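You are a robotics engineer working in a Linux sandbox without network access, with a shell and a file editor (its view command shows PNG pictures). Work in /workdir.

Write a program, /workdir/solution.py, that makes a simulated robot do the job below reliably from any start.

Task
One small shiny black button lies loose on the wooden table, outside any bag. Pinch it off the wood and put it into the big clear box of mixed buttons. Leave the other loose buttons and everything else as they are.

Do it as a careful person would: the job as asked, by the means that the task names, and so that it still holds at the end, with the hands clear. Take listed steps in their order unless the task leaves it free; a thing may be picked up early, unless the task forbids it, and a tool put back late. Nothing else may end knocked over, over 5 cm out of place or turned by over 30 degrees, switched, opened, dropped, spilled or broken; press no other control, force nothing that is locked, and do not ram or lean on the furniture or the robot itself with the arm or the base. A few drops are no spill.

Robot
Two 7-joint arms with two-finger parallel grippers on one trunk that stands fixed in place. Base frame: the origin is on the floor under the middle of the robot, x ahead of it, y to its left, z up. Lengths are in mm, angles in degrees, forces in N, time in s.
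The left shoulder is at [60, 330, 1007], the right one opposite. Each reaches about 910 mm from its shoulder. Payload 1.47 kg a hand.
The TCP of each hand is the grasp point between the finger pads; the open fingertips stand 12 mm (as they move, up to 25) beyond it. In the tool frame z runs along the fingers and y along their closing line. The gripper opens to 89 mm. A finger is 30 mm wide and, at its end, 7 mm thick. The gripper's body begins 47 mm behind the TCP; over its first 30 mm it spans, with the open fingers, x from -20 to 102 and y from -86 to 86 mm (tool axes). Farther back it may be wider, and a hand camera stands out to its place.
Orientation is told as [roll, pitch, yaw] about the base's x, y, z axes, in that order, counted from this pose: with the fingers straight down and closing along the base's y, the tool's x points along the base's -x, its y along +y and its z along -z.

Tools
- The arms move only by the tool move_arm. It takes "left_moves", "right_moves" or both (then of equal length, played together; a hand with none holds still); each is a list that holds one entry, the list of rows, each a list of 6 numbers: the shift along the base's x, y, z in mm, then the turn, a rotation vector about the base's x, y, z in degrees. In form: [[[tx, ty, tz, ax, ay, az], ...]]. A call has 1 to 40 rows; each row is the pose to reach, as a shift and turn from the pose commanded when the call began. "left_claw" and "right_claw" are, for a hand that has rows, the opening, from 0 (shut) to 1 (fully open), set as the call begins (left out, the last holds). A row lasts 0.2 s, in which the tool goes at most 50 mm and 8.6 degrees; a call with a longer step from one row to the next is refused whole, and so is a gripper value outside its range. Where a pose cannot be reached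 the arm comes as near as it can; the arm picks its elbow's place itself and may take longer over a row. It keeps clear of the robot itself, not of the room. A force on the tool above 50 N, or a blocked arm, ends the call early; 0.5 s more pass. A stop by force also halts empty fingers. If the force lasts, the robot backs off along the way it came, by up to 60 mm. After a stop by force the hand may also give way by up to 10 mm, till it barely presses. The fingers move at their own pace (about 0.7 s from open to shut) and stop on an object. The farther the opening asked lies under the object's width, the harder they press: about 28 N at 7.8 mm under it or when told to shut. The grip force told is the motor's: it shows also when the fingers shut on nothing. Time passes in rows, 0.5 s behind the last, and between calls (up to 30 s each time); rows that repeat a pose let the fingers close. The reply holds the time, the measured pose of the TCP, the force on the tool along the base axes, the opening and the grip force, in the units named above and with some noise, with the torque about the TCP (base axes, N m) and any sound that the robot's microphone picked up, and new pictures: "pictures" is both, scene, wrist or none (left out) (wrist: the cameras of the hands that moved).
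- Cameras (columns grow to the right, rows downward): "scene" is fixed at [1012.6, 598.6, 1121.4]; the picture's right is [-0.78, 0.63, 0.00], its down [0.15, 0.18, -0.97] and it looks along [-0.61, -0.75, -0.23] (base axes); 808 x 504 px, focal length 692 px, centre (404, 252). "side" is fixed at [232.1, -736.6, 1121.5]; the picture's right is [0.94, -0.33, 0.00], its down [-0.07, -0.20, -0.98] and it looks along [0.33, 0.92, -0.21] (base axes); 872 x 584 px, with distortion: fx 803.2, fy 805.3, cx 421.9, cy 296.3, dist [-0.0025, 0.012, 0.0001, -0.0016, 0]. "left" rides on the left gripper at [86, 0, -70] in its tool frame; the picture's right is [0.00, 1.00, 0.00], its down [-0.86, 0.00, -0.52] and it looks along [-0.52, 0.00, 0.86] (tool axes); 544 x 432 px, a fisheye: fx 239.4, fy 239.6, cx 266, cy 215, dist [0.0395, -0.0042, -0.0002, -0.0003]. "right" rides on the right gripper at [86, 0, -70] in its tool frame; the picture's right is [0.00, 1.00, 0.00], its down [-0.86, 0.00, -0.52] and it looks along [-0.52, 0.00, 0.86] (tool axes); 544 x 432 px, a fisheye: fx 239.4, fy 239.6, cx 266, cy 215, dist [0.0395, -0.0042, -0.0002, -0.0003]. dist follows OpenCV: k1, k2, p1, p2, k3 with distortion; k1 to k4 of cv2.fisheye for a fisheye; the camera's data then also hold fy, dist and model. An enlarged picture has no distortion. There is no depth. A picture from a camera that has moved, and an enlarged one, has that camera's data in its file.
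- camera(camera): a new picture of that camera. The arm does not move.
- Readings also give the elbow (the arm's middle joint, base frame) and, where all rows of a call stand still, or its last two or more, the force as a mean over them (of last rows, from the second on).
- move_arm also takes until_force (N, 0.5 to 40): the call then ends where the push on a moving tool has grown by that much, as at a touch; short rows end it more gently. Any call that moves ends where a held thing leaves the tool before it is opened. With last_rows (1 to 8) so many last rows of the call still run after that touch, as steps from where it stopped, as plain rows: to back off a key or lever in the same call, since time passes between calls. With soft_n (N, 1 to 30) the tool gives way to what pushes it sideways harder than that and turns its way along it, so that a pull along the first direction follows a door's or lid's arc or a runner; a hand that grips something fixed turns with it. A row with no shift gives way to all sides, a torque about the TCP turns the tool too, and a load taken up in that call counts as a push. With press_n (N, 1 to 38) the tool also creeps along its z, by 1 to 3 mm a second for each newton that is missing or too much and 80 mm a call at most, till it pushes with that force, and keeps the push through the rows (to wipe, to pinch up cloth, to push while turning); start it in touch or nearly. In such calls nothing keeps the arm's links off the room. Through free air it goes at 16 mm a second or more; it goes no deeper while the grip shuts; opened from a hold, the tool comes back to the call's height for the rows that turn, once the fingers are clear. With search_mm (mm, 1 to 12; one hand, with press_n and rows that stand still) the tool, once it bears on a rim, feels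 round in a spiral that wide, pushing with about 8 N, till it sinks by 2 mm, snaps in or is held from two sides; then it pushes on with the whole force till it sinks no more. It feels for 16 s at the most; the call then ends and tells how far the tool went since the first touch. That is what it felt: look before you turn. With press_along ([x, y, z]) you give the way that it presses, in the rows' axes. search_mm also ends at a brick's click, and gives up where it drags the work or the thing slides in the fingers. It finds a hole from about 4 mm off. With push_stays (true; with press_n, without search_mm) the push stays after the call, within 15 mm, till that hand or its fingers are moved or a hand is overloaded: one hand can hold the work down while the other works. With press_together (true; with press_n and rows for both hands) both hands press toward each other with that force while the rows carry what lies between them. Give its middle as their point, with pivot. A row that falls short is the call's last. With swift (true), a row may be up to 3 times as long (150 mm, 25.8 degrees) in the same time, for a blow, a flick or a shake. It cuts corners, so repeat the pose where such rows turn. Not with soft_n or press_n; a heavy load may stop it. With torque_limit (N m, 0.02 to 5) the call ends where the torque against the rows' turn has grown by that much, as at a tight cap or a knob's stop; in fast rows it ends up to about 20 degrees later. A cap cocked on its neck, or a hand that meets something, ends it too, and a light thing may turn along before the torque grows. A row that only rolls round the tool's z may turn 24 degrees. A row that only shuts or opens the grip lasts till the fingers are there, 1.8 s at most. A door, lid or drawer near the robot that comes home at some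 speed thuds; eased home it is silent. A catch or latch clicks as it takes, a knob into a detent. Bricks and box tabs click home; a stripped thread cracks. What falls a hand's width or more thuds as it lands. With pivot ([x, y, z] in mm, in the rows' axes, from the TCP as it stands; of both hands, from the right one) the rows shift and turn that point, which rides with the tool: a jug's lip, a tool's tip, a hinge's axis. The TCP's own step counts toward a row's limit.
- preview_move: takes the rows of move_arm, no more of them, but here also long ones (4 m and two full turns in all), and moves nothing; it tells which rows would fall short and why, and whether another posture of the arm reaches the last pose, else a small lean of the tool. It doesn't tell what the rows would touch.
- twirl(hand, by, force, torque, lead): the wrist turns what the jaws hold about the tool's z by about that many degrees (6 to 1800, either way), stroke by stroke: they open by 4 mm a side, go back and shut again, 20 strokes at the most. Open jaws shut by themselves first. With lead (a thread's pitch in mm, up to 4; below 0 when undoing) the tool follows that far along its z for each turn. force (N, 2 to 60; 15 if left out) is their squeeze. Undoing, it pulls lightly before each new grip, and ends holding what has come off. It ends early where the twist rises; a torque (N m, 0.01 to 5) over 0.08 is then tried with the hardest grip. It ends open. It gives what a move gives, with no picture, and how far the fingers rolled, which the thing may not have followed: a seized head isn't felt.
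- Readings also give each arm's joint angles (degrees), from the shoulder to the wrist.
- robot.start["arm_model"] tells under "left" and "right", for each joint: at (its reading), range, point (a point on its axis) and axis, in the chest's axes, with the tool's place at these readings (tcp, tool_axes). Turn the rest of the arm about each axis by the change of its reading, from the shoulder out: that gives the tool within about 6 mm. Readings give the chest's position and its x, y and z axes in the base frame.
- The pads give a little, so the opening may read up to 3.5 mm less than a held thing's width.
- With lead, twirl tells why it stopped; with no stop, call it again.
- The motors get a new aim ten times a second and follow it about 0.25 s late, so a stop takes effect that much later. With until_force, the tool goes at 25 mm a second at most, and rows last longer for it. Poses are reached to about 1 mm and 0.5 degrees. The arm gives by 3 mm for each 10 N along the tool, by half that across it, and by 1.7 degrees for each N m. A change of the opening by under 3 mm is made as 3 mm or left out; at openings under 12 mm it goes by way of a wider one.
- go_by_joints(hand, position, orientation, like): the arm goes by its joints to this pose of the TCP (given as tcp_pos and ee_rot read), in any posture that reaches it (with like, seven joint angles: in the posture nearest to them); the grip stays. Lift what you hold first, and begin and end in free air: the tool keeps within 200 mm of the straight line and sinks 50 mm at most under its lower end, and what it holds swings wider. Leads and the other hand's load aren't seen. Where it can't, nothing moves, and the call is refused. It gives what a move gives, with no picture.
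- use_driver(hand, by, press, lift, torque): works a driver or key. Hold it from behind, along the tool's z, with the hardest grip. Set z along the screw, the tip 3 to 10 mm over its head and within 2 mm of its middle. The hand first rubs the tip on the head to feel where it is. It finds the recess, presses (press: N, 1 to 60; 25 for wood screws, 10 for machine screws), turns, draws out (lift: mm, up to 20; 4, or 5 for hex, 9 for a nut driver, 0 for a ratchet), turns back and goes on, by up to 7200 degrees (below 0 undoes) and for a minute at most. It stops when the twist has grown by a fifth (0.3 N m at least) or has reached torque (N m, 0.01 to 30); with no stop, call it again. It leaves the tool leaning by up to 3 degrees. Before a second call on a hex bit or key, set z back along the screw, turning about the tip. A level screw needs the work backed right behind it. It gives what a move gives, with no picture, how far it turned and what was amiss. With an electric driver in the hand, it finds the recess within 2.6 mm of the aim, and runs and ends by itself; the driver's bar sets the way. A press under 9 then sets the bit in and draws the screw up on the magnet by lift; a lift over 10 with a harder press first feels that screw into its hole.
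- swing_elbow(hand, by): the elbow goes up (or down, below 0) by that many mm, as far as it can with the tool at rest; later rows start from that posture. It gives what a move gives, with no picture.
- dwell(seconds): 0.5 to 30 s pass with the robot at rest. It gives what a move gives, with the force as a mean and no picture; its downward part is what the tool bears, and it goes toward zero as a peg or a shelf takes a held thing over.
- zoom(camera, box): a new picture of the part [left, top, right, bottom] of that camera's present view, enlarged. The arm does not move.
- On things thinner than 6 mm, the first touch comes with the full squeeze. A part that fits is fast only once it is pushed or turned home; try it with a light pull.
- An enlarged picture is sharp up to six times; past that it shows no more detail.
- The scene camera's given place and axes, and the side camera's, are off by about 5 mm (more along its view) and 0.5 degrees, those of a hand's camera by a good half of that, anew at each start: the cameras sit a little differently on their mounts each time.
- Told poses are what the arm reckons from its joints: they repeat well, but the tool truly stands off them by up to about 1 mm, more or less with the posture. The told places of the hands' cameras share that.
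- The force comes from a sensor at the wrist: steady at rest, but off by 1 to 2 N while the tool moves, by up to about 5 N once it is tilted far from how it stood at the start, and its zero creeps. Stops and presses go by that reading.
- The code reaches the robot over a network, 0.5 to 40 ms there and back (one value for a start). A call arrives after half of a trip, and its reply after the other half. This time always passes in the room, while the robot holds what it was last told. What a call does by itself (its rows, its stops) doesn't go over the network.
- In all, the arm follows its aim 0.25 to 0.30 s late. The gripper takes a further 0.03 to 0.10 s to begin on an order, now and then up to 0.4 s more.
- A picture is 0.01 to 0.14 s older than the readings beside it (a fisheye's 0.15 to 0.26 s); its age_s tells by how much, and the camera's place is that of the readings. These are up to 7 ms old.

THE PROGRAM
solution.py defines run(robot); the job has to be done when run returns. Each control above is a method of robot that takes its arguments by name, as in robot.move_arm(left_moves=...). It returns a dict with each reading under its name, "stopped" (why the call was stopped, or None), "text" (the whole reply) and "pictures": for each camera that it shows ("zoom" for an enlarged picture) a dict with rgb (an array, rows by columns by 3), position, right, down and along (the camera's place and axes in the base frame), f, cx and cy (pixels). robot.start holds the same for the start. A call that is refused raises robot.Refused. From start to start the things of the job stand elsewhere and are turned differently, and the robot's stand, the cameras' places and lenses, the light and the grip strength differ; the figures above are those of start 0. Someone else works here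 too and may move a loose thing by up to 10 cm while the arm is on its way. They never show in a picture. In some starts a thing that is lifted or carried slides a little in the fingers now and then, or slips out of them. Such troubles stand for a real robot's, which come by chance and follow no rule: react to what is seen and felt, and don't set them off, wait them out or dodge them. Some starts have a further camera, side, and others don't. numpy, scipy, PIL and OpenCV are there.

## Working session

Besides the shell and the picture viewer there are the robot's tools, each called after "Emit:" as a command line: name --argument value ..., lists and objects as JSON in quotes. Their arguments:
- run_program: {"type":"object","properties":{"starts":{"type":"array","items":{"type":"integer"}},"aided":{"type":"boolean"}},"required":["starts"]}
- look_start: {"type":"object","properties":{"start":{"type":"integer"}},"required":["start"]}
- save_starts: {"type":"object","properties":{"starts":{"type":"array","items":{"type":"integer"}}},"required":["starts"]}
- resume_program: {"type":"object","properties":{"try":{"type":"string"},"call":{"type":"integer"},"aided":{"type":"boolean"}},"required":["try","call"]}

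Start 0 reads:
time_s: 0.0
left_tcp_pos: [405.4, 223.3, 1070.1]
left_ee_rot: [0.2, 0.0, 0.0]
left_contact_force: [0.0, 0.0, 0.0]
left_wrist_torque: [0.0, 0.0, 0.0]
left_gripper_width: 88.9
left_gripper_force: 0.1
left_joint angles: [89.9, -43.8, -49.5, 120.1, -31.9, 91.6, -131.3]
left_elbow: [98.9, 508.0, 1241.9]
right_tcp_pos: [379.4, -94.1, 1115.8]
right_ee_rot: [0.0, -0.1, 0.1]
right_contact_force: [0.0, 0.0, 0.0]
right_wrist_torque: [0.0, 0.0, 0.0]
right_gripper_width: 88.9
right_gripper_force: 0.1
right_joint angles: [47.5, -15.3, -9.2, 108.1, -2.4, 86.9, -141.3]
right_elbow: [47.9, -355.8, 1302.8]
chest position: [0.1, 0.0, 1007.0]
chest axes: [[1.0, 0.0004, 0.0], [-0.0004, 1.0, 0.0], [0.0, 0.0, 1.0]]
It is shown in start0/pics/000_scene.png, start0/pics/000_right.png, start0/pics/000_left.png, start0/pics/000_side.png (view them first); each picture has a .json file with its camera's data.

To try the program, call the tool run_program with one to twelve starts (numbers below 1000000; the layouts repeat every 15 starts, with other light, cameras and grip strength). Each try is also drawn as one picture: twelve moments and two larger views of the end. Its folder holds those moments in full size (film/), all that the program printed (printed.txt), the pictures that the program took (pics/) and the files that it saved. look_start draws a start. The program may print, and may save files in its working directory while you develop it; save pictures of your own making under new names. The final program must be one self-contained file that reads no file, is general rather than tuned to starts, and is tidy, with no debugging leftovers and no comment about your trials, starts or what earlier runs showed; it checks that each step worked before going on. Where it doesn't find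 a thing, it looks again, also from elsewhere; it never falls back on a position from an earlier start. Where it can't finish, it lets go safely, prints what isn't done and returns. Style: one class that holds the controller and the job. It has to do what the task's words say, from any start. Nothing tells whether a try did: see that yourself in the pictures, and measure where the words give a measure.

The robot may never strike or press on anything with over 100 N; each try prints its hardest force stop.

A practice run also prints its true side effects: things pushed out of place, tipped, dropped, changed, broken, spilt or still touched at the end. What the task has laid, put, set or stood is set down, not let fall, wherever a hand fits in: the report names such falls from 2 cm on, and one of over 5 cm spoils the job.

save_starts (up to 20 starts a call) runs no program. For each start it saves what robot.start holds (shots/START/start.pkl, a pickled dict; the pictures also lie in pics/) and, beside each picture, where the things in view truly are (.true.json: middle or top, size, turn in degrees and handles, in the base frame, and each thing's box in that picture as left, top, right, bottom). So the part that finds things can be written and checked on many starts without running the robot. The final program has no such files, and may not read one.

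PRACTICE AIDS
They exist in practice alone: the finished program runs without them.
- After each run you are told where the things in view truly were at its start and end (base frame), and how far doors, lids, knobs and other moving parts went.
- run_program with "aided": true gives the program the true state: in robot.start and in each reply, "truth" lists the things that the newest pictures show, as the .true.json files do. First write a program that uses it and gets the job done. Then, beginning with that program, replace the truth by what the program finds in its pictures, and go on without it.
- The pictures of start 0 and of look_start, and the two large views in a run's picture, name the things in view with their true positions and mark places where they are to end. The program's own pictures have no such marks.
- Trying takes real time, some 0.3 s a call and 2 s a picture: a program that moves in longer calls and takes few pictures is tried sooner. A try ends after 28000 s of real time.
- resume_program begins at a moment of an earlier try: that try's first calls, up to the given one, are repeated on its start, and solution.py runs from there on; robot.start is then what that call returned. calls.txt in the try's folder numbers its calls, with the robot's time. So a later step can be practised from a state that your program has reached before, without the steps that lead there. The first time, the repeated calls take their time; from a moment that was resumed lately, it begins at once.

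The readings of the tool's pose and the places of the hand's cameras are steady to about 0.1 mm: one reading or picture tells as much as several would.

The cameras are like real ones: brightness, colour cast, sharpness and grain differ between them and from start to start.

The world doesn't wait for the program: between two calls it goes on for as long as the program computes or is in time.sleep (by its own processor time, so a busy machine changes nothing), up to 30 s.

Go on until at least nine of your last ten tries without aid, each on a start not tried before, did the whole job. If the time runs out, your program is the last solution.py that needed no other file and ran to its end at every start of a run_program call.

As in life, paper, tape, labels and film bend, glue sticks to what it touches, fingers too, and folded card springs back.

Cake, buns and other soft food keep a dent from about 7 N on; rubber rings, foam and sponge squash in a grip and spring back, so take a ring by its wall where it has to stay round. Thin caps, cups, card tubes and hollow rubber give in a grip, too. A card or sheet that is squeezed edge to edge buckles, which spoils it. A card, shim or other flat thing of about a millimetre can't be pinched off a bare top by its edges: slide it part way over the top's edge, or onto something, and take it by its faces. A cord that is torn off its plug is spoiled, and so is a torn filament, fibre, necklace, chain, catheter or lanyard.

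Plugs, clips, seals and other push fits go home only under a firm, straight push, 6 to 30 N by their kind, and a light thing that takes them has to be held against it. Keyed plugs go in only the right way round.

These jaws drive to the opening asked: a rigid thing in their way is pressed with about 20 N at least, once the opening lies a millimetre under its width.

```bash
cd /workdir; ls -laR . | head -50; cat start0/pics/*.json; nproc; free -g
```

```text
.:
total 16
drwxr-xr-x  4 agent agent 4096 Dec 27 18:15 .
drwxr-xr-x 22 root  root  4096 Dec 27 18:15 ..
drwxr-xr-x  2 agent agent 4096 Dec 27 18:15 pics
drwxr-xr-x  3 agent agent 4096 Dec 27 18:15 start0

./pics:
total 8
drwxr-xr-x 2 agent agent 4096 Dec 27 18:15 .
drwxr-xr-x 4 agent agent 4096 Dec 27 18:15 ..

./start0:
total 12
drwxr-xr-x 3 agent agent 4096 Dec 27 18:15 .
drwxr-xr-x 4 agent agent 4096 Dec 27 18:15 ..
drwxr-xr-x 2 agent agent 4096 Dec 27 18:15 pics

./start0/pics:
total 2012
drwxr-xr-x 2 agent agent   4096 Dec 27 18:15 .
drwxr-xr-x 3 agent agent   4096 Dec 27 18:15 ..
-rw-r--r-- 1 agent agent    271 Jan  1  1970 000_left.json
-rw-r--r-- 1 agent agent 322630 Jan  1  1970 000_left.png
-rw-r--r-- 1 agent agent    269 Jan  1  1970 000_right.json
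-rw-r--r-- 1 agent agent 355398 Jan  1  1970 000_right.png
-rw-r--r-- 1 agent agent    196 Jan  1  1970 000_scene.json
-rw-r--r-- 1 agent agent 625131 Jan  1  1970 000_scene.png
-rw-r--r-- 1 agent agent    275 Jan  1  1970 000_side.json
-rw-r--r-- 1 agent agent 726854 Jan  1  1970 000_side.png
{"position": [319.7, 223.5, 1140.8], "right": [-0.0012, 1.0, 0.003], "down": [0.8558, -0.0006, 0.5173], "along": [0.5173, 0.0032, -0.8558], "f": 239.4, "cx": 266.0, "cy": 215.0, "fy": 239.6, "dist": [0.0395, -0.0042, -0.0002, -0.0003], "model": "fisheye", "age_s": 0.213}{"position": [294.3, -95.5, 1186.2], "right": [-0.0018, 1.0, -0.0], "down": [0.8558, 0.0015, 0.5172], "along": [0.5172, 0.0009, -0.8558], "f": 239.4, "cx": 266.0, "cy": 215.0, "fy": 239.6, "dist": [0.0395, -0.0042, -0.0002, -0.0003], "model": "fisheye", "age_s": 0.174}{"position": [1012.6, 598.6, 1121.4], "right": [-0.7751, 0.6318, 0.0], "down": [0.146, 0.1791, -0.9729], "along": [-0.6147, -0.7542, -0.2311], "f": 692.4, "cx": 404.0, "cy": 252.0, "age_s": 0.029}{"position": [232.1, -736.6, 1121.5], "right": [0.9431, -0.3326, 0.0], "down": [-0.0692, -0.1963, -0.9781], "along": [0.3253, 0.9224, -0.2082], "f": 803.2, "cx": 421.9, "cy": 296.3, "fy": 805.3, "dist": [-0.0025, 0.012, 0.0001, -0.0016, 0], "model": "radial", "age_s": 0.029}2
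               total        used        free      shared  buff/cache   available
Mem:               3           0           3           0           0           3
Swap:              0           0           0
```

View /workdir/start0/pics/000_scene.png

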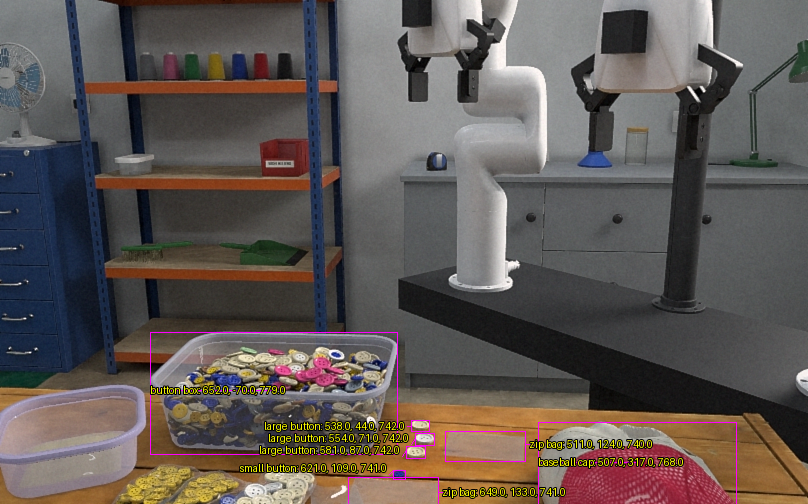

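View /workdir/start0/pics/000_right.png

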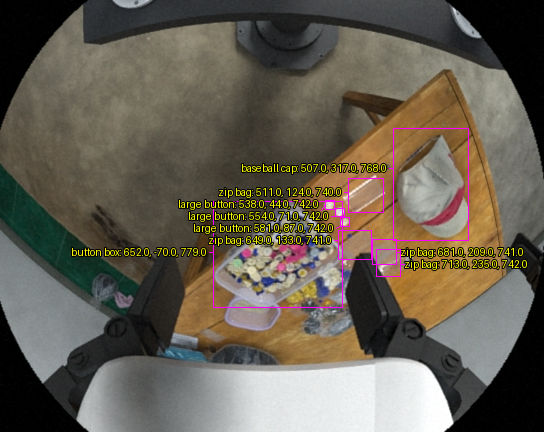

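View /workdir/start0/pics/000_left.png

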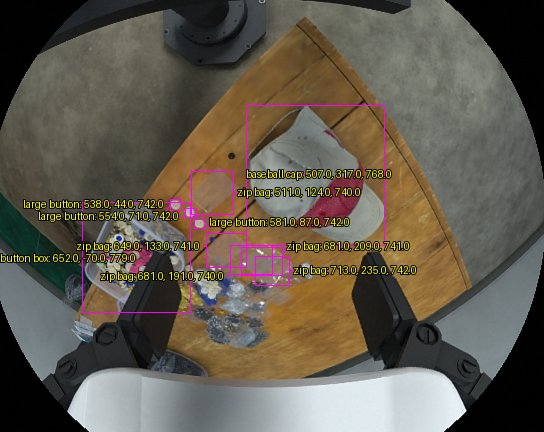

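View /workdir/start0/pics/000_side.png

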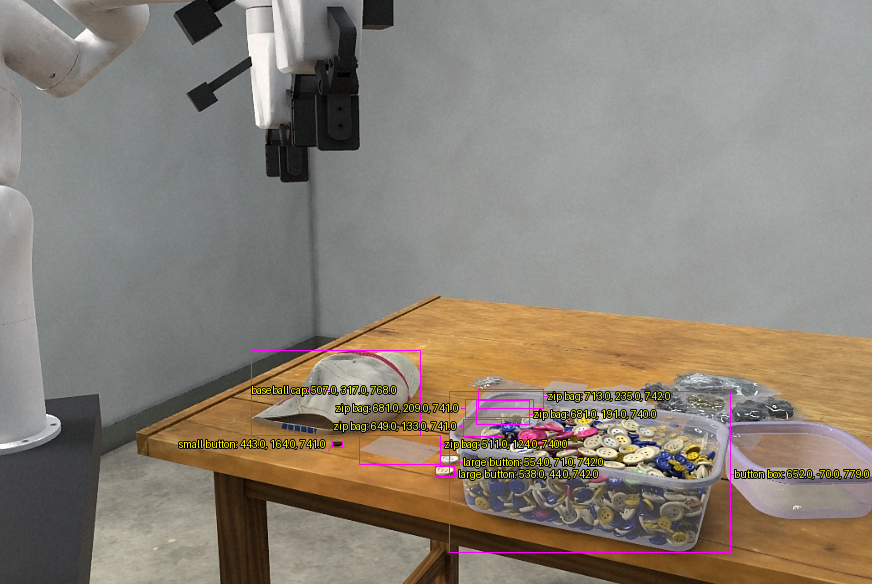

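Emit:
save_starts --starts '[0,1,2,3,4,5,6,7,8,9,10,11,12,13,14]'

```text
shots/0: start.pkl, pics/000_scene.true.json, pics/000_right.true.json, pics/000_left.true.json, pics/000_side.true.json
shots/1: start.pkl, pics/000_scene.true.json, pics/000_right.true.json, pics/000_left.true.json, pics/000_side.true.json
shots/2: start.pkl, pics/000_scene.true.json, pics/000_right.true.json, pics/000_left.true.json, pics/000_side.true.json
shots/3: start.pkl, pics/000_scene.true.json, pics/000_right.true.json, pics/000_left.true.json, pics/000_side.true.json
shots/4: start.pkl, pics/000_scene.true.json, pics/000_right.true.json, pics/000_left.true.json, pics/000_side.true.json
shots/5: start.pkl, pics/000_scene.true.json, pics/000_right.true.json, pics/000_left.true.json, pics/000_side.true.json
shots/6: start.pkl, pics/000_scene.true.json, pics/000_right.true.json, pics/000_left.true.json, pics/000_side.true.json
shots/7: start.pkl, pics/000_scene.true.json, pics/000_right.true.json, pics/000_left.true.json, pics/000_side.true.json
shots/8: start.pkl, pics/000_scene.true.json, pics/000_right.true.json, pics/000_left.true.json, pics/000_side.true.json
shots/9: start.pkl, pics/000_scene.true.json, pics/000_right.true.json, pics/000_left.true.json, pics/000_side.true.json
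shots/10: start.pkl, pics/000_scene.true.json, pics/000_right.true.json, pics/000_left.true.json, pics/000_side.true.json
shots/11: start.pkl, pics/000_scene.true.json, pics/000_right.true.json, pics/000_left.true.json, pics/000_side.true.json
shots/12: start.pkl, pics/000_scene.true.json, pics/000_right.true.json, pics/000_left.true.json, pics/000_side.true.json
shots/13: start.pkl, pics/000_scene.true.json, pics/000_right.true.json, pics/000_left.true.json, pics/000_side.true.json
shots/14: start.pkl, pics/000_scene.true.json, pics/000_right.true.json, pics/000_left.true.json, pics/000_side.true.json
```

```bash
cd /workdir; ls -R shots/0 shots/1; cat shots/0/pics/000_left.true.json; echo; python3 -c "
import pickle
d=pickle.load(open('shots/0/start.pkl','rb'))
for k,v in d.items():
    if k=='pictures':
        for c,p in v.items(): print(c,{a:(b if a!='rgb' else b.shape) for a,b in p.items()})
    else: print(k,repr(v))
"; python3 -c "import cv2,scipy,numpy,sys;print(cv2.__version__,scipy.__version__,numpy.__version__,sys.version)"; pip list 2>/dev/null
```

```text
shots/0:
pics
start.pkl

shots/0/pics:
000_left.json
000_left.png
000_left.true.json
000_right.json
000_right.png
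000_right.true.json
000_scene.json
000_scene.png
000_scene.true.json
000_side.json
000_side.png
000_side.true.json

shots/1:
pics
start.pkl

shots/1/pics:
000_left.json
000_left.png
000_left.true.json
000_right.json
000_right.png
000_right.true.json
000_scene.json
000_scene.png
000_scene.true.json
000_side.json
000_side.png
000_side.true.json
{"time_s": 0.0, "things": [{"name": "small button", "centre": [443.0, 164.0, 741.0], "size": [12.0, 12.0, 3.0], "yaw": 13.0, "tilt": 0, "foot_top_z": [740.0, 743.0]}, {"name": "button box", "centre": [652.0, -70.0, 779.0], "size": [262.0, 178.0, 78.0], "yaw": -44.0, "tilt": 0, "foot_top_z": [740.0, 818.0], "box": [82, 202, 190, 312]}, {"name": "baseball cap", "centre": [507.0, 317.0, 768.0], "corners": [[623.0, 376.0, 750.0], [550.0, 464.0, 745.0], [358.0, 288.0, 740.0], [450.0, 191.0, 748.0]], "top_z": 812.0, "box": [246, 105, 384, 245]}, {"name": "zip bag", "centre": [511.0, 124.0, 740.0], "corners": [[505.0, 173.0, 741.0], [463.0, 138.0, 741.0], [518.0, 73.0, 740.0], [560.0, 109.0, 740.0]], "top_z": 741.0, "box": [191, 171, 233, 214]}, {"name": "large button", "centre": [554.0, 71.0, 742.0], "size": [21.0, 20.0, 4.0], "yaw": 12.0, "tilt": 0, "foot_top_z": [740.0, 744.0], "box": [185, 208, 196, 217]}, {"name": "large button", "centre": [581.0, 87.0, 742.0], "size": [21.0, 20.0, 4.0], "yaw": -28.0, "tilt": 0, "foot_top_z": [740.0, 744.0], "box": [194, 219, 205, 228]}, {"name": "large button", "centre": [538.0, 44.0, 742.0], "size": [21.0, 20.0, 4.0], "yaw": 52.0, "tilt": 0, "foot_top_z": [740.0, 744.0], "box": [170, 199, 181, 210]}, {"name": "small button", "centre": [621.0, 109.0, 741.0], "size": [12.0, 12.0, 3.0], "yaw": 79.0, "tilt": 0, "foot_top_z": [740.0, 743.0]}, {"name": "zip bag", "centre": [649.0, 133.0, 741.0], "corners":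 [[698.0, 124.0, 742.0], [638.0, 183.0, 741.0], [599.0, 145.0, 740.0], [659.0, 85.0, 742.0]], "top_z": 743.0, "box": [206, 233, 246, 267]}, {"name": "zip bag", "centre": [681.0, 209.0, 741.0], "corners": [[730.0, 203.0, 742.0], [665.0, 258.0, 740.0], [630.0, 217.0, 740.0], [694.0, 161.0, 742.0]], "top_z": 743.0, "box": [241, 247, 282, 275]}, {"name": "zip bag", "centre": [681.0, 191.0, 740.0], "corners": [[731.0, 204.0, 742.0], [692.0, 241.0, 741.0], [633.0, 181.0, 740.0], [672.0, 142.0, 740.0]], "top_z": 742.0, "box": [230, 245, 272, 274]}, {"name": "zip bag", "centre": [713.0, 235.0, 742.0], "corners": [[761.0, 233.0, 751.0], [693.0, 283.0, 741.0], [661.0, 238.0, 740.0], [731.0, 190.0, 741.0]], "top_z": 751.0, "box": [255, 256, 289, 285]}]}
stopped None
text 'time_s: 0.0\nleft_tcp_pos: [405.4, 223.3, 1070.1]\nleft_ee_rot: [0.2, 0.0, 0.0]\nleft_contact_force: [0.0, 0.0, 0.0]\nleft_wrist_torque: [0.0, 0.0, 0.0]\nleft_gripper_width: 88.9\nleft_gripper_force: 0.1\nleft_joint angles: [89.9, -43.8, -49.5, 120.1, -31.9, 91.6, -131.3]\nleft_elbow: [98.9, 508.0, 1241.9]\nright_tcp_pos: [379.4, -94.1, 1115.8]\nright_ee_rot: [0.0, -0.1, 0.1]\nright_contact_force: [0.0, 0.0, 0.0]\nright_wrist_torque: [0.0, 0.0, 0.0]\nright_gripper_width: 88.9\nright_gripper_force: 0.1\nright_joint angles: [47.5, -15.3, -9.2, 108.1, -2.4, 86.9, -141.3]\nright_elbow: [47.9, -355.8, 1302.8]\nchest position: [0.1, 0.0, 1007.0]\nchest axes: [[1.0, 0.0004, 0.0], [-0.0004, 1.0, 0.0], [0.0, 0.0, 1.0]]'
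time_s 0.0
left_tcp_pos [405.4, 223.3, 1070.1]
left_ee_rot [0.2, 0.0, 0.0]
left_contact_force [0.0, 0.0, 0.0]
left_wrist_torque [0.0, 0.0, 0.0]
left_gripper_width 88.9
left_gripper_force 0.1
left_joint angles [89.9, -43.8, -49.5, 120.1, -31.9, 91.6, -131.3]
left_elbow [98.9, 508.0, 1241.9]
right_tcp_pos [379.4, -94.1, 1115.8]
right_ee_rot [0.0, -0.1, 0.1]
right_contact_force [0.0, 0.0, 0.0]
right_wrist_torque [0.0, 0.0, 0.0]
right_gripper_width 88.9
right_gripper_force 0.1
right_joint angles [47.5, -15.3, -9.2, 108.1, -2.4, 86.9, -141.3]
right_elbow [47.9, -355.8, 1302.8]
chest position [0.1, 0.0, 1007.0]
chest axes [[1.0, 0.0004, 0.0], [-0.0004, 1.0, 0.0], [0.0, 0.0, 1.0]]
scene {'position': array([1012.6,  598.6, 1121.4]), 'right': array([-0.7751,  0.6318,  0.    ]), 'down': array([ 0.146 ,  0.1791, -0.9729]), 'along': array([-0.6147, -0.7542, -0.2311]), 'f': 692.4, 'cx': 404.0, 'cy': 252.0, 'age_s': 0.029, 'rgb': (504, 808, 3)}
right {'position': array([ 294.3,  -95.5, 1186.2]), 'right': array([-0.0018,  1.    , -0.    ]), 'down': array([0.8558, 0.0015, 0.5172]), 'along': array([ 0.5172,  0.0009, -0.8558]), 'f': 239.4, 'cx': 266.0, 'cy': 215.0, 'fy': 239.6, 'dist': array([ 0.0395, -0.0042, -0.0002, -0.0003]), 'model': 'fisheye', 'age_s': 0.174, 'rgb': (432, 544, 3)}
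left {'position': array([ 319.7,  223.5, 1140.8]), 'right': array([-0.0012,  1.    ,  0.003 ]), 'down': array([ 8.558e-01, -6.000e-04,  5.173e-01]), 'along': array([ 0.5173,  0.0032, -0.8558]), 'f': 239.4, 'cx': 266.0, 'cy': 215.0, 'fy': 239.6, 'dist': array([ 0.0395, -0.0042, -0.0002, -0.0003]), 'model': 'fisheye', 'age_s': 0.213, 'rgb': (432, 544, 3)}
side {'position': array([ 232.1, -736.6, 1121.5]), 'right': array([ 0.9431, -0.3326,  0.    ]), 'down': array([-0.0692, -0.1963, -0.9781]), 'along': array([ 0.3253,  0.9224, -0.2082]), 'f': 803.2, 'cx': 421.9, 'cy': 296.3, 'fy': 805.3, 'dist': array([-0.0025,  0.012 ,  0.0001, -0.0016,  0.    ]), 'model': 'radial', 'age_s': 0.029, 'rgb': (584, 872, 3)}
arm_model {'left': {'at': [89.85, -43.81, -49.54, 120.12, -31.94, 91.61, -131.31], 'range': [[-175.0, 175.0], [-116.0, 118.0], [-175.0, 175.0], [-3.0, 181.0], [-175.0, 175.0], [-95.0, 178.0], [-175.0, 175.0]], 'point': [[60.0, 330.0, 0.0], [60.0, 330.0, 0.0], [59.5, 532.8, 211.4], [99.5, 508.4, 235.0], [355.1, 279.5, 310.0], [355.1, 279.5, 310.0], [405.3, 222.7, 212.8]], 'axis': [[0.0, 0.0, -1.0], [1.0, 0.0026, 0.0], [0.0018, -0.6923, -0.7216], [0.6476, 0.5507, -0.5267], [-0.66, 0.7508, -0.0265], [0.751, 0.6603, 0.0025], [-0.0008, -0.0028, 1.0]], 'slides': [False, False, False, False, False, False, False], 'tcp': [405.5, 223.1, 63.0], 'tool_axes': [[-1.0, -0.0003, -0.0008], [-0.0003, 1.0, 0.0028], [0.0008, 0.0028, -1.0]]}, 'right': {'at': [47.52, -15.26, -9.24, 108.09, -2.45, 86.92, -141.32], 'range': [[-175.0, 175.0], [-116.0, 118.0], [-175.0, 175.0], [-3.0, 181.0], [-175.0, 175.0], [-95.0, 178.0], [-175.0, 175.0]], 'point': [[60.0, -330.0, 0.0], [60.0, -330.0, 0.0], [7.9, -386.9, 282.7], [47.9, -355.7, 296.3], [320.0, -141.7, 355.6], [320.0, -141.7, 355.6], [379.4, -94.2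, 258.7]], 'axis': [[0.0, 0.0, 1.0], [-0.7375, 0.6753, 0.0], [-0.1777, -0.1941, 0.9647], [-0.6233, 0.7808, 0.0423], [0.7791, 0.6247, -0.0527], [-0.6256, 0.7801, -0.0003], [0.001, 0.0003, -1.0]], 'slides': [False, False, False, False, False, False, False], 'tcp': [379.5, -94.1, 108.9], 'tool_axes': [[-1.0, -0.0009, -0.001], [-0.0009, 1.0, 0.0003], [0.001, 0.0003, -1.0]]}}
4.12.0 1.16.1 2.3.5 3.13.15 (main, Aug  5 2026, 12:25:43) [GCC 15.3.0]
```

```bash
cd /workdir; cat > ov.py <<'E'
import pickle,json,glob,numpy as np,cv2
def truth(s):
    T=[]
    for f in sorted(glob.glob(f'shots/{s}/pics/*.true.json')):
        for t in json.load(open(f))['things']:
            if not any(t['name']==u['name'] and t['centre']==u['centre'] for u in T): T.append(t)
    return T
if __name__=='__main__':
  for s in range(15):
    d=pickle.load(open(f'shots/{s}/start.pkl','rb'))
    print(s,d['left_tcp_pos'],d['left_ee_rot'],d['right_tcp_pos'],d['right_ee_rot'],d['chest position'],list(d['pictures']), d['pictures']['scene']['position'],d['pictures']['left']['f'])
    for t in truth(s):
        if t['name'] not in('zip bag',): print('    ',t['name'],t['centre'],t.get('size'),t.get('yaw'),t.get('foot_top_z'))
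E
python3 ov.py
```

```text
0 [405.4, 223.3, 1070.1] [0.2, 0.0, 0.0] [379.4, -94.1, 1115.8] [0.0, -0.1, 0.1] [0.1, 0.0, 1007.0] ['scene', 'right', 'left', 'side'] [1012.6  598.6 1121.4] 239.4
     small button [443.0, 164.0, 741.0] [12.0, 12.0, 3.0] 13.0 [740.0, 743.0]
     button box [652.0, -70.0, 779.0] [262.0, 178.0, 78.0] -44.0 [740.0, 818.0]
     baseball cap [507.0, 317.0, 768.0] None None None
     large button [554.0, 71.0, 742.0] [21.0, 20.0, 4.0] 12.0 [740.0, 744.0]
     large button [581.0, 87.0, 742.0] [21.0, 20.0, 4.0] -28.0 [740.0, 744.0]
     large button [538.0, 44.0, 742.0] [21.0, 20.0, 4.0] 52.0 [740.0, 744.0]
     small button [621.0, 109.0, 741.0] [12.0, 12.0, 3.0] 79.0 [740.0, 743.0]
1 [411.2, 213.1, 1115.1] [0.0, 0.0, 0.1] [380.0, -94.2, 1057.7] [0.0, 0.0, 0.1] [-0.1, 0.1, 1007.0] ['scene', 'right', 'left', 'side'] [ 631.2  487.2 1619.1] 239.4
     small button [395.0, 206.0, 741.0] [12.0, 12.0, 3.0] 1.0 [740.0, 743.0]
     button box [652.0, -70.0, 779.0] [262.0, 178.0, 78.0] -44.0 [740.0, 818.0]
     baseball cap [507.0, 317.0, 768.0] None None None
     large button [538.0, 44.0, 742.0] [21.0, 20.0, 4.0] 52.0 [740.0, 744.0]
     large button [554.0, 71.0, 742.0] [21.0, 20.0, 4.0] 12.0 [740.0, 744.0]
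     large button [581.0, 87.0, 742.0] [21.0, 20.0, 4.0] -28.0 [740.0, 744.0]
     small button [621.0, 109.0, 741.0] [12.0, 12.0, 3.0] 79.0 [740.0, 743.0]
2 [356.4, 163.0, 1106.3] [0.0, -0.1, -0.2] [375.9, -109.0, 1074.0] [0.0, 0.0, 0.0] [0.2, 0.1, 1007.0] ['scene', 'right', 'left', 'side'] [ 805.6   46.  1702.9] 239.4
     small button [536.0, 95.0, 741.0] [12.0, 12.0, 3.0] 137.0 [740.0, 743.0]
     button box [722.0, -71.0, 779.0] [262.0, 178.0, 78.0] -44.0 [740.0, 818.0]
     baseball cap [578.0, 316.0, 768.0] None None None
     large button [608.0, 43.0, 742.0] [21.0, 20.0, 4.0] 52.0 [740.0, 744.0]
3 [388.4, 251.8, 1073.5] [0.0, 0.0, 0.1] [385.3, -68.8, 1054.5] [0.0, 0.0, 0.0] [-0.1, 0.1, 1007.1] ['scene', 'right', 'left', 'side'] [ 582.4  728.4 1370.1] 239.4
     small button [439.0, 176.0, 741.0] [12.0, 12.0, 3.0] 110.0 [740.0, 743.0]
     button box [687.0, -35.0, 779.0] [262.0, 178.0, 78.0] -44.0 [740.0, 818.0]
     baseball cap [542.0, 352.0, 768.0] None None None
     large button [573.0, 79.0, 742.0] [21.0, 20.0, 4.0] 52.0 [740.0, 744.0]
     large button [590.0, 107.0, 742.0] [21.0, 20.0, 4.0] 12.0 [740.0, 744.0]
     large button [616.0, 122.0, 742.0] [21.0, 20.0, 4.0] -28.0 [740.0, 744.0]
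     small button [656.0, 144.0, 741.0] [12.0, 12.0, 3.0] 79.0 [740.0, 743.0]
4 [420.1, 193.9, 1129.6] [0.0, 0.0, 0.0] [448.3, -114.6, 1038.8] [0.0, 0.0, 0.0] [-0.1, -0.1, 1007.0] ['scene', 'right', 'left', 'side'] [ 822.3  132.1 1720.3] 239.4
     small button [474.0, 209.0, 741.0] [12.0, 12.0, 3.0] -42.0 [740.0, 743.0]
     button box [722.0, -71.0, 779.0] [262.0, 178.0, 78.0] -44.0 [740.0, 818.0]
     large button [608.0, 43.0, 742.0] [21.0, 20.0, 4.0] 52.0 [740.0, 744.0]
     large button [625.0, 71.0, 742.0] [21.0, 20.0, 4.0] 12.0 [740.0, 744.0]
     baseball cap [578.0, 316.0, 768.0] None None None
     large button [652.0, 87.0, 742.0] [21.0, 20.0, 4.0] -28.0 [740.0, 744.0]
     small button [692.0, 108.0, 741.0] [12.0, 12.0, 3.0] 79.0 [740.0, 743.0]
5 [450.8, 351.0, 1070.7] [0.2, 0.0, 0.2] [454.9, -84.5, 1048.2] [0.0, 0.0, 0.0] [0.1, -0.1, 1006.9] ['scene', 'right', 'left', 'side'] [ 727.8   75.2 1764.2] 239.4
     small button [415.0, 275.0, 741.0] [12.0, 12.0, 3.0] 134.0 [740.0, 743.0]
     button box [722.0, 0.0, 779.0] [262.0, 178.0, 78.0] -44.0 [740.0, 818.0]
     baseball cap [578.0, 387.0, 768.0] None None None
     large button [608.0, 114.0, 742.0] [21.0, 20.0, 4.0] 52.0 [740.0, 744.0]
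     large button [625.0, 142.0, 742.0] [21.0, 20.0, 4.0] 12.0 [740.0, 744.0]
     large button [652.0, 157.0, 742.0] [21.0, 20.0, 4.0] -28.0 [740.0, 744.0]
     small button [692.0, 179.0, 741.0] [12.0, 12.0, 3.0] 79.0 [740.0, 743.0]
6 [393.7, 242.9, 1095.5] [0.0, 0.0, 0.0] [385.9, -64.7, 1136.9] [0.0, 0.0, 0.0] [-0.2, -0.0, 1007.1] ['scene', 'right', 'left', 'side'] [ 858.3  -21.3 1652.7] 239.4
     small button [641.0, 250.0, 741.0] [12.0, 12.0, 3.0] 159.0 [740.0, 743.0]
     button box [687.0, -35.0, 779.0] [262.0, 178.0, 78.0] -44.0 [740.0, 818.0]
     baseball cap [542.0, 352.0, 768.0] None None None
     large button [590.0, 106.0, 742.0] [21.0, 20.0, 4.0] 12.0 [740.0, 744.0]
     large button [573.0, 79.0, 742.0] [21.0, 20.0, 4.0] 52.0 [740.0, 744.0]
     large button [616.0, 122.0, 742.0] [21.0, 20.0, 4.0] -28.0 [740.0, 744.0]
7 [396.5, 238.8, 1114.2] [0.0, 0.0, 0.0] [375.6, -110.5, 1136.2] [0.0, 0.0, 0.0] [0.2, -0.1, 1007.0] ['scene', 'right', 'left', 'side'] [ 692.3 -131.1 1773.3] 239.4
     small button [407.0, 206.0, 741.0] [12.0, 12.0, 3.0] -171.0 [740.0, 743.0]
     button box [722.0, -71.0, 779.0] [262.0, 178.0, 78.0] -44.0 [740.0, 818.0]
     baseball cap [578.0, 316.0, 768.0] None None None
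8 [362.3, 288.2, 1110.5] [0.0, 0.0, -0.1] [513.6, -63.5, 1036.5] [0.0, 0.0, 0.0] [-0.1, 0.0, 1007.0] ['scene', 'right', 'left', 'side'] [  69.4  748.2 1123.5] 239.4
     small button [450.0, 275.0, 741.0] [12.0, 12.0, 3.0] -94.0 [740.0, 743.0]
     button box [722.0, 0.0, 779.0] [262.0, 178.0, 78.0] -44.0 [740.0, 818.0]
     large button [608.0, 114.0, 742.0] [21.0, 20.0, 4.0] 52.0 [740.0, 744.0]
     large button [625.0, 142.0, 742.0] [21.0, 20.0, 4.0] 12.0 [740.0, 744.0]
     large button [652.0, 157.0, 742.0] [21.0, 20.0, 4.0] -28.0 [740.0, 744.0]
     baseball cap [578.0, 387.0, 768.0] None None None
     small button [692.0, 179.0, 741.0] [12.0, 12.0, 3.0] 79.0 [740.0, 743.0]
     large button [778.0, 110.0, 742.0] [21.0, 20.0, 4.0] 110.0 [740.0, 744.0]
9 [420.4, 193.4, 1133.0] [0.0, 0.0, 0.1] [379.0, -97.7, 1129.0] [0.0, 0.0, 0.0] [0.1, 0.2, 1007.2] ['scene', 'right', 'left', 'side'] [ 880.   760.5 1109. ] 239.4
     small button [421.0, 159.0, 741.0] [12.0, 12.0, 3.0] 60.0 [740.0, 743.0]
     button box [722.0, -70.0, 779.0] [262.0, 178.0, 78.0] -44.0 [740.0, 818.0]
     baseball cap [577.0, 317.0, 768.0] None None None
10 [387.9, 253.1, 1122.3] [0.0, -0.1, 0.1] [378.8, -96.7, 1063.4] [0.2, 0.1, 0.0] [0.1, -0.2, 1007.2] ['scene', 'right', 'left', 'side'] [ 901.8  614.3 1464.9] 239.4
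     small button [428.0, 274.0, 741.0] [12.0, 12.0, 3.0] 79.0 [740.0, 743.0]
     button box [722.0, 0.0, 779.0] [262.0, 178.0, 78.0] -44.0 [740.0, 818.0]
     baseball cap [577.0, 387.0, 768.0] None None None
     large button [608.0, 114.0, 742.0] [21.0, 20.0, 4.0] 52.0 [740.0, 744.0]
11 [420.4, 194.4, 1083.3] [0.0, 0.0, 0.0] [377.0, -104.7, 1102.4] [0.0, 0.0, 0.1] [0.0, -0.0, 1007.0] ['scene', 'right', 'left', 'side'] [ 813.4  -47.3 1734.6] 239.4
     small button [455.0, 189.0, 741.0] [12.0, 12.0, 3.0] 50.0 [740.0, 743.0]
     button box [722.0, -70.0, 779.0] [262.0, 178.0, 78.0] -44.0 [740.0, 818.0]
     baseball cap [577.0, 317.0, 768.0] None None None
     large button [625.0, 71.0, 742.0] [21.0, 20.0, 4.0] 12.0 [740.0, 744.0]
     large button [608.0, 44.0, 742.0] [21.0, 20.0, 4.0] 52.0 [740.0, 744.0]
     large button [652.0, 87.0, 742.0] [21.0, 20.0, 4.0] -28.0 [740.0, 744.0]
     small button [692.0, 109.0, 741.0] [12.0, 12.0, 3.0] 79.0 [740.0, 743.0]
12 [374.8, 113.9, 1130.7] [0.0, 0.0, 0.1] [466.2, -188.7, 1047.0] [0.0, 0.0, 0.1] [-0.0, -0.2, 1006.9] ['scene', 'right', 'left', 'side'] [ 589.3 -105.9 1731.5] 239.4
     small button [538.0, 53.0, 741.0] [12.0, 12.0, 3.0] -79.0 [740.0, 743.0]
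     button box [722.0, -70.0, 779.0] [262.0, 178.0, 78.0] -44.0 [740.0, 818.0]
     large button [608.0, 44.0, 742.0] [21.0, 20.0, 4.0] 52.0 [740.0, 744.0]
     large button [625.0, 71.0, 742.0] [21.0, 20.0, 4.0] 12.0 [740.0, 744.0]
13 [416.3, 202.3, 1040.3] [0.1, 0.1, -0.1] [371.3, -124.2, 1111.5] [0.0, -0.1, 0.1] [0.0, -0.1, 1007.0] ['scene', 'right', 'left', 'side'] [ 524.6  -54.6 1793.6] 239.4
     small button [401.0, 169.0, 741.0] [12.0, 12.0, 3.0] -130.0 [740.0, 743.0]
     button box [687.0, -106.0, 779.0] [262.0, 178.0, 78.0] -44.0 [740.0, 818.0]
     baseball cap [542.0, 281.0, 768.0] None None None
     large button [590.0, 36.0, 742.0] [21.0, 20.0, 4.0] 12.0 [740.0, 744.0]
     large button [573.0, 8.0, 742.0] [21.0, 20.0, 4.0] 52.0 [740.0, 744.0]
     large button [616.0, 52.0, 742.0] [21.0, 20.0, 4.0] -28.0 [740.0, 744.0]
     small button [656.0, 73.0, 741.0] [12.0, 12.0, 3.0] 79.0 [740.0, 743.0]
14 [423.5, 188.2, 1122.9] [0.0, 0.1, 0.2] [381.5, -86.8, 1101.7] [0.0, 0.0, 0.1] [0.1, 0.0, 1007.2] ['scene', 'right', 'left', 'side'] [ 796.3  806.5 1113.8] 239.4
     small button [421.0, 186.0, 741.0] [12.0, 12.0, 3.0] -65.0 [740.0, 743.0]
     button box [722.0, -70.0, 779.0] [262.0, 178.0, 78.0] -44.0 [740.0, 818.0]
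     baseball cap [577.0, 317.0, 768.0] None None None
     large button [608.0, 44.0, 742.0] [21.0, 20.0, 4.0] 52.0 [740.0, 744.0]
     large button [625.0, 71.0, 742.0] [21.0, 20.0, 4.0] 12.0 [740.0, 744.0]
```

```bash
cd /workdir; mkdir -p v; python3 -c "
import pickle,numpy as np,cv2
for c in ['left','right','scene']:
  for part,ss in enumerate([range(0,6),range(6,12),range(12,15)]):
    ims=[]
    for s in ss:
        im=pickle.load(open(f'shots/{s}/start.pkl','rb'))['pictures'][c]['rgb'][:,:,::-1].copy()
        cv2.putText(im,str(s),(5,25),0,1,(0,255,255),2); ims.append(im)
    while len(ims)%3: ims.append(ims[0]*0)
    cv2.imwrite(f'v/{c}{part}.png',np.vstack([np.hstack(ims[i:i+3]) for i in range(0,len(ims),3)]))
"
```

```text
(no output)
```

View /workdir/v/left0.png

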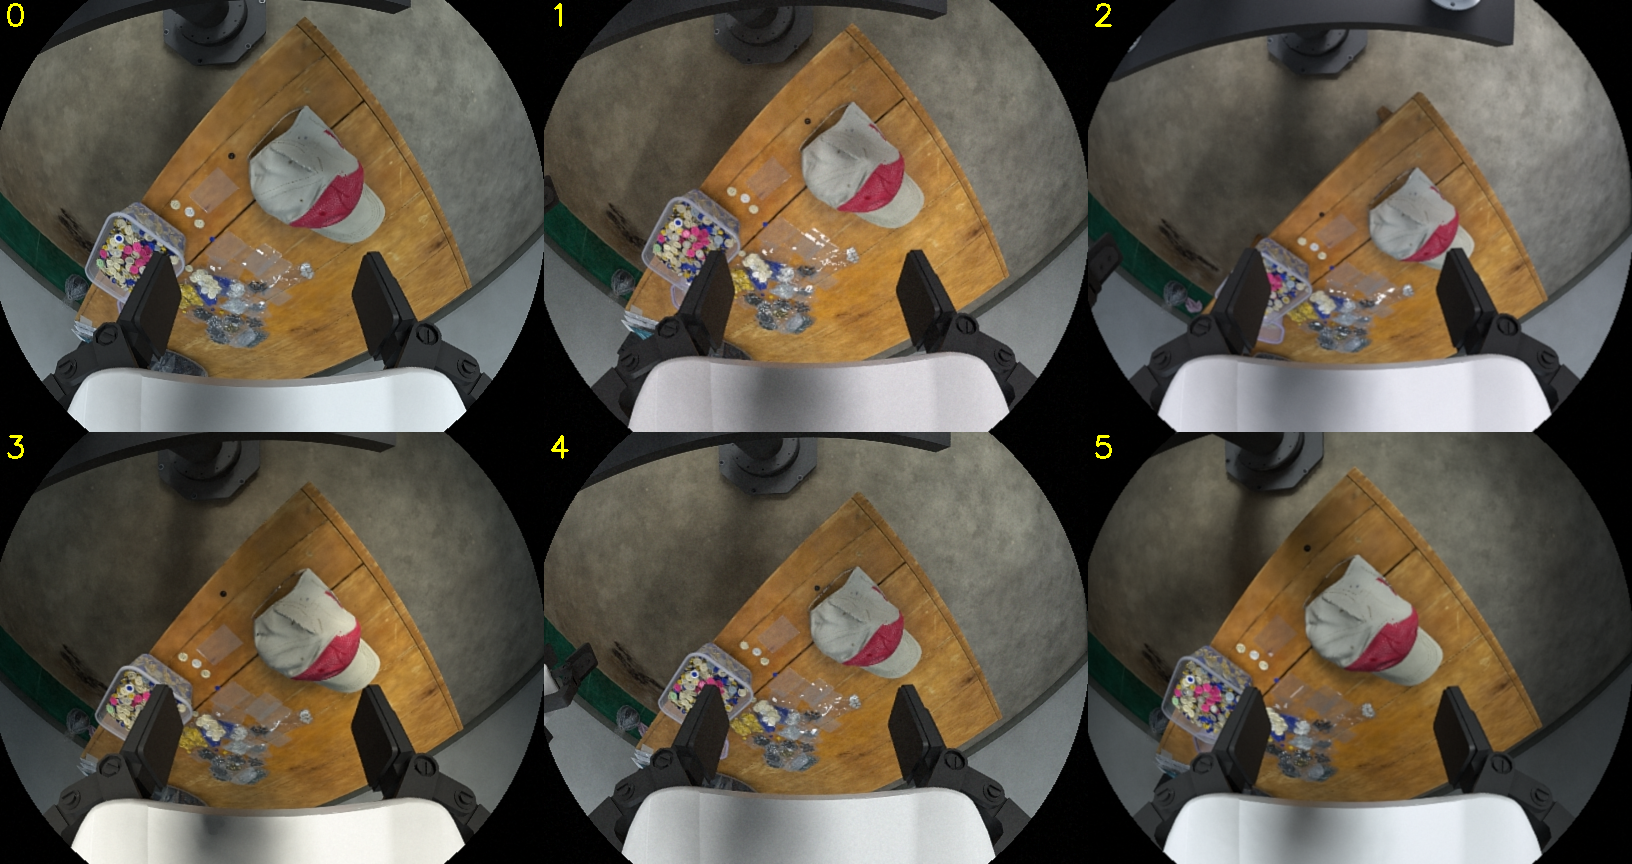

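View /workdir/v/left1.png

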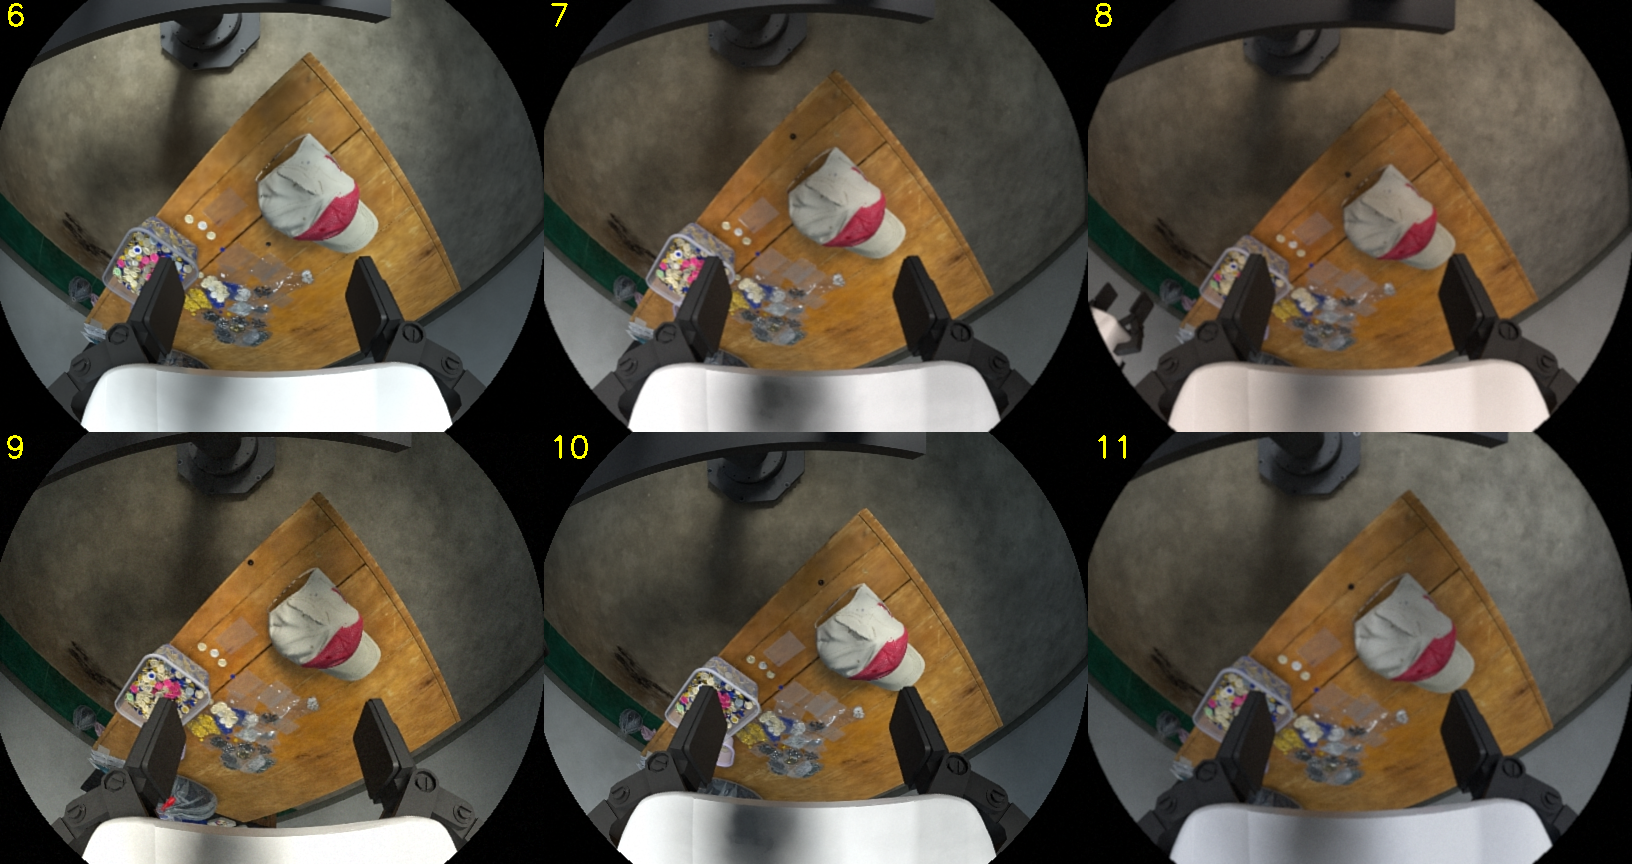

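View /workdir/v/scene0.png

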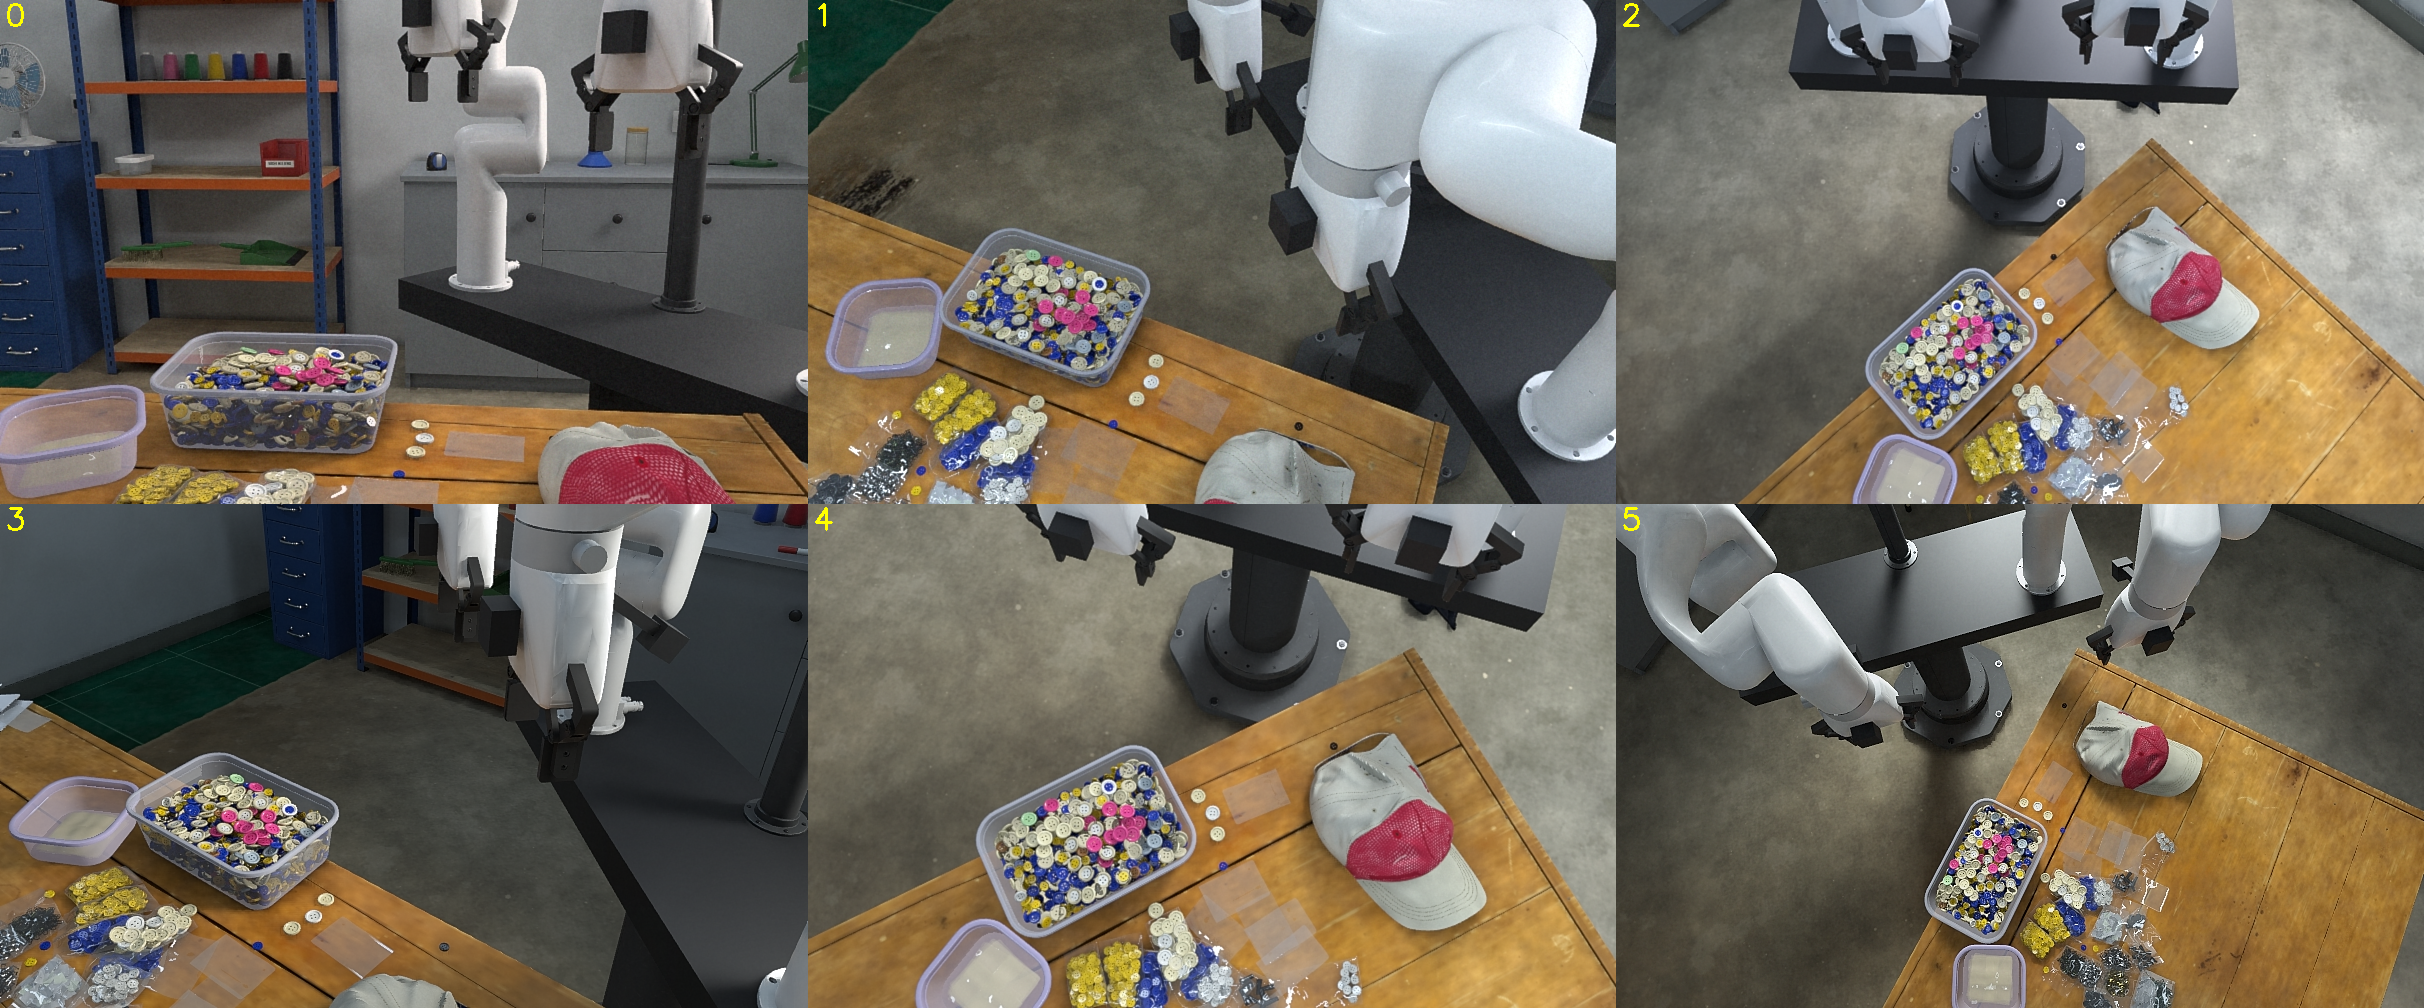

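```bash
cd /workdir; cat > geo.py <<'E'
import numpy as np,cv2
def project(p,P):
    d=np.asarray(P,float)-np.asarray(p['position'])
    x,y,z=d@np.asarray(p['right']),d@np.asarray(p['down']),d@np.asarray(p['along'])
    fy=p.get('fy',p['f'])
    if p.get('model')=='fisheye':
        r=np.hypot(x,y)+1e-9; th=np.arctan2(r,z); k=p['dist']
        td=th*(1+k[0]*th**2+k[1]*th**4+k[2]*th**6+k[3]*th**8)
        return np.stack([p['cx']+p['f']*td*x/r,p['cy']+fy*td*y/r],-1)
    z=np.where(z>1,z,1e-3)
    return np.stack([p['cx']+p['f']*x/z,p['cy']+fy*y/z],-1)
def ortho(p,x0,x1,y0,y1,z,res=1.):
    xs=np.arange(x1,x0,-res); ys=np.arange(y1,y0,-res)
    X,Y=np.meshgrid(xs,ys,indexing='ij')
    uv=project(p,np.stack([X,Y,np.full_like(X,z)],-1)).astype(np.float32)
    return cv2.remap(p['rgb'],uv[...,0],uv[...,1],cv2.INTER_CUBIC)
E
python3 -c "
import pickle,numpy as np,cv2
from geo import *; from ov import truth
d=pickle.load(open('shots/11/start.pkl','rb'))
im=ortho(d['pictures']['scene'],200,1100,-400,600,740,0.8)[:,:,::-1].copy()
b0=np.array([t['centre'] for t in truth(11) if t['name']=='button box'][0])
for s in range(15):
    T=truth(s); b=np.array([t['centre'] for t in T if t['name']=='button box'][0]); c=np.array(T[0]['centre'])-b+b0
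    q=(int((600-c[1])/.8),int((1100-c[0])/.8)); cv2.circle(im,q,8,(0,255,0),1); cv2.putText(im,str(s),(q[0]+8,q[1]),0,.5,(255,255,255),1)
cv2.imwrite('v/o.png',im)
"
```

```text
(no output)
```

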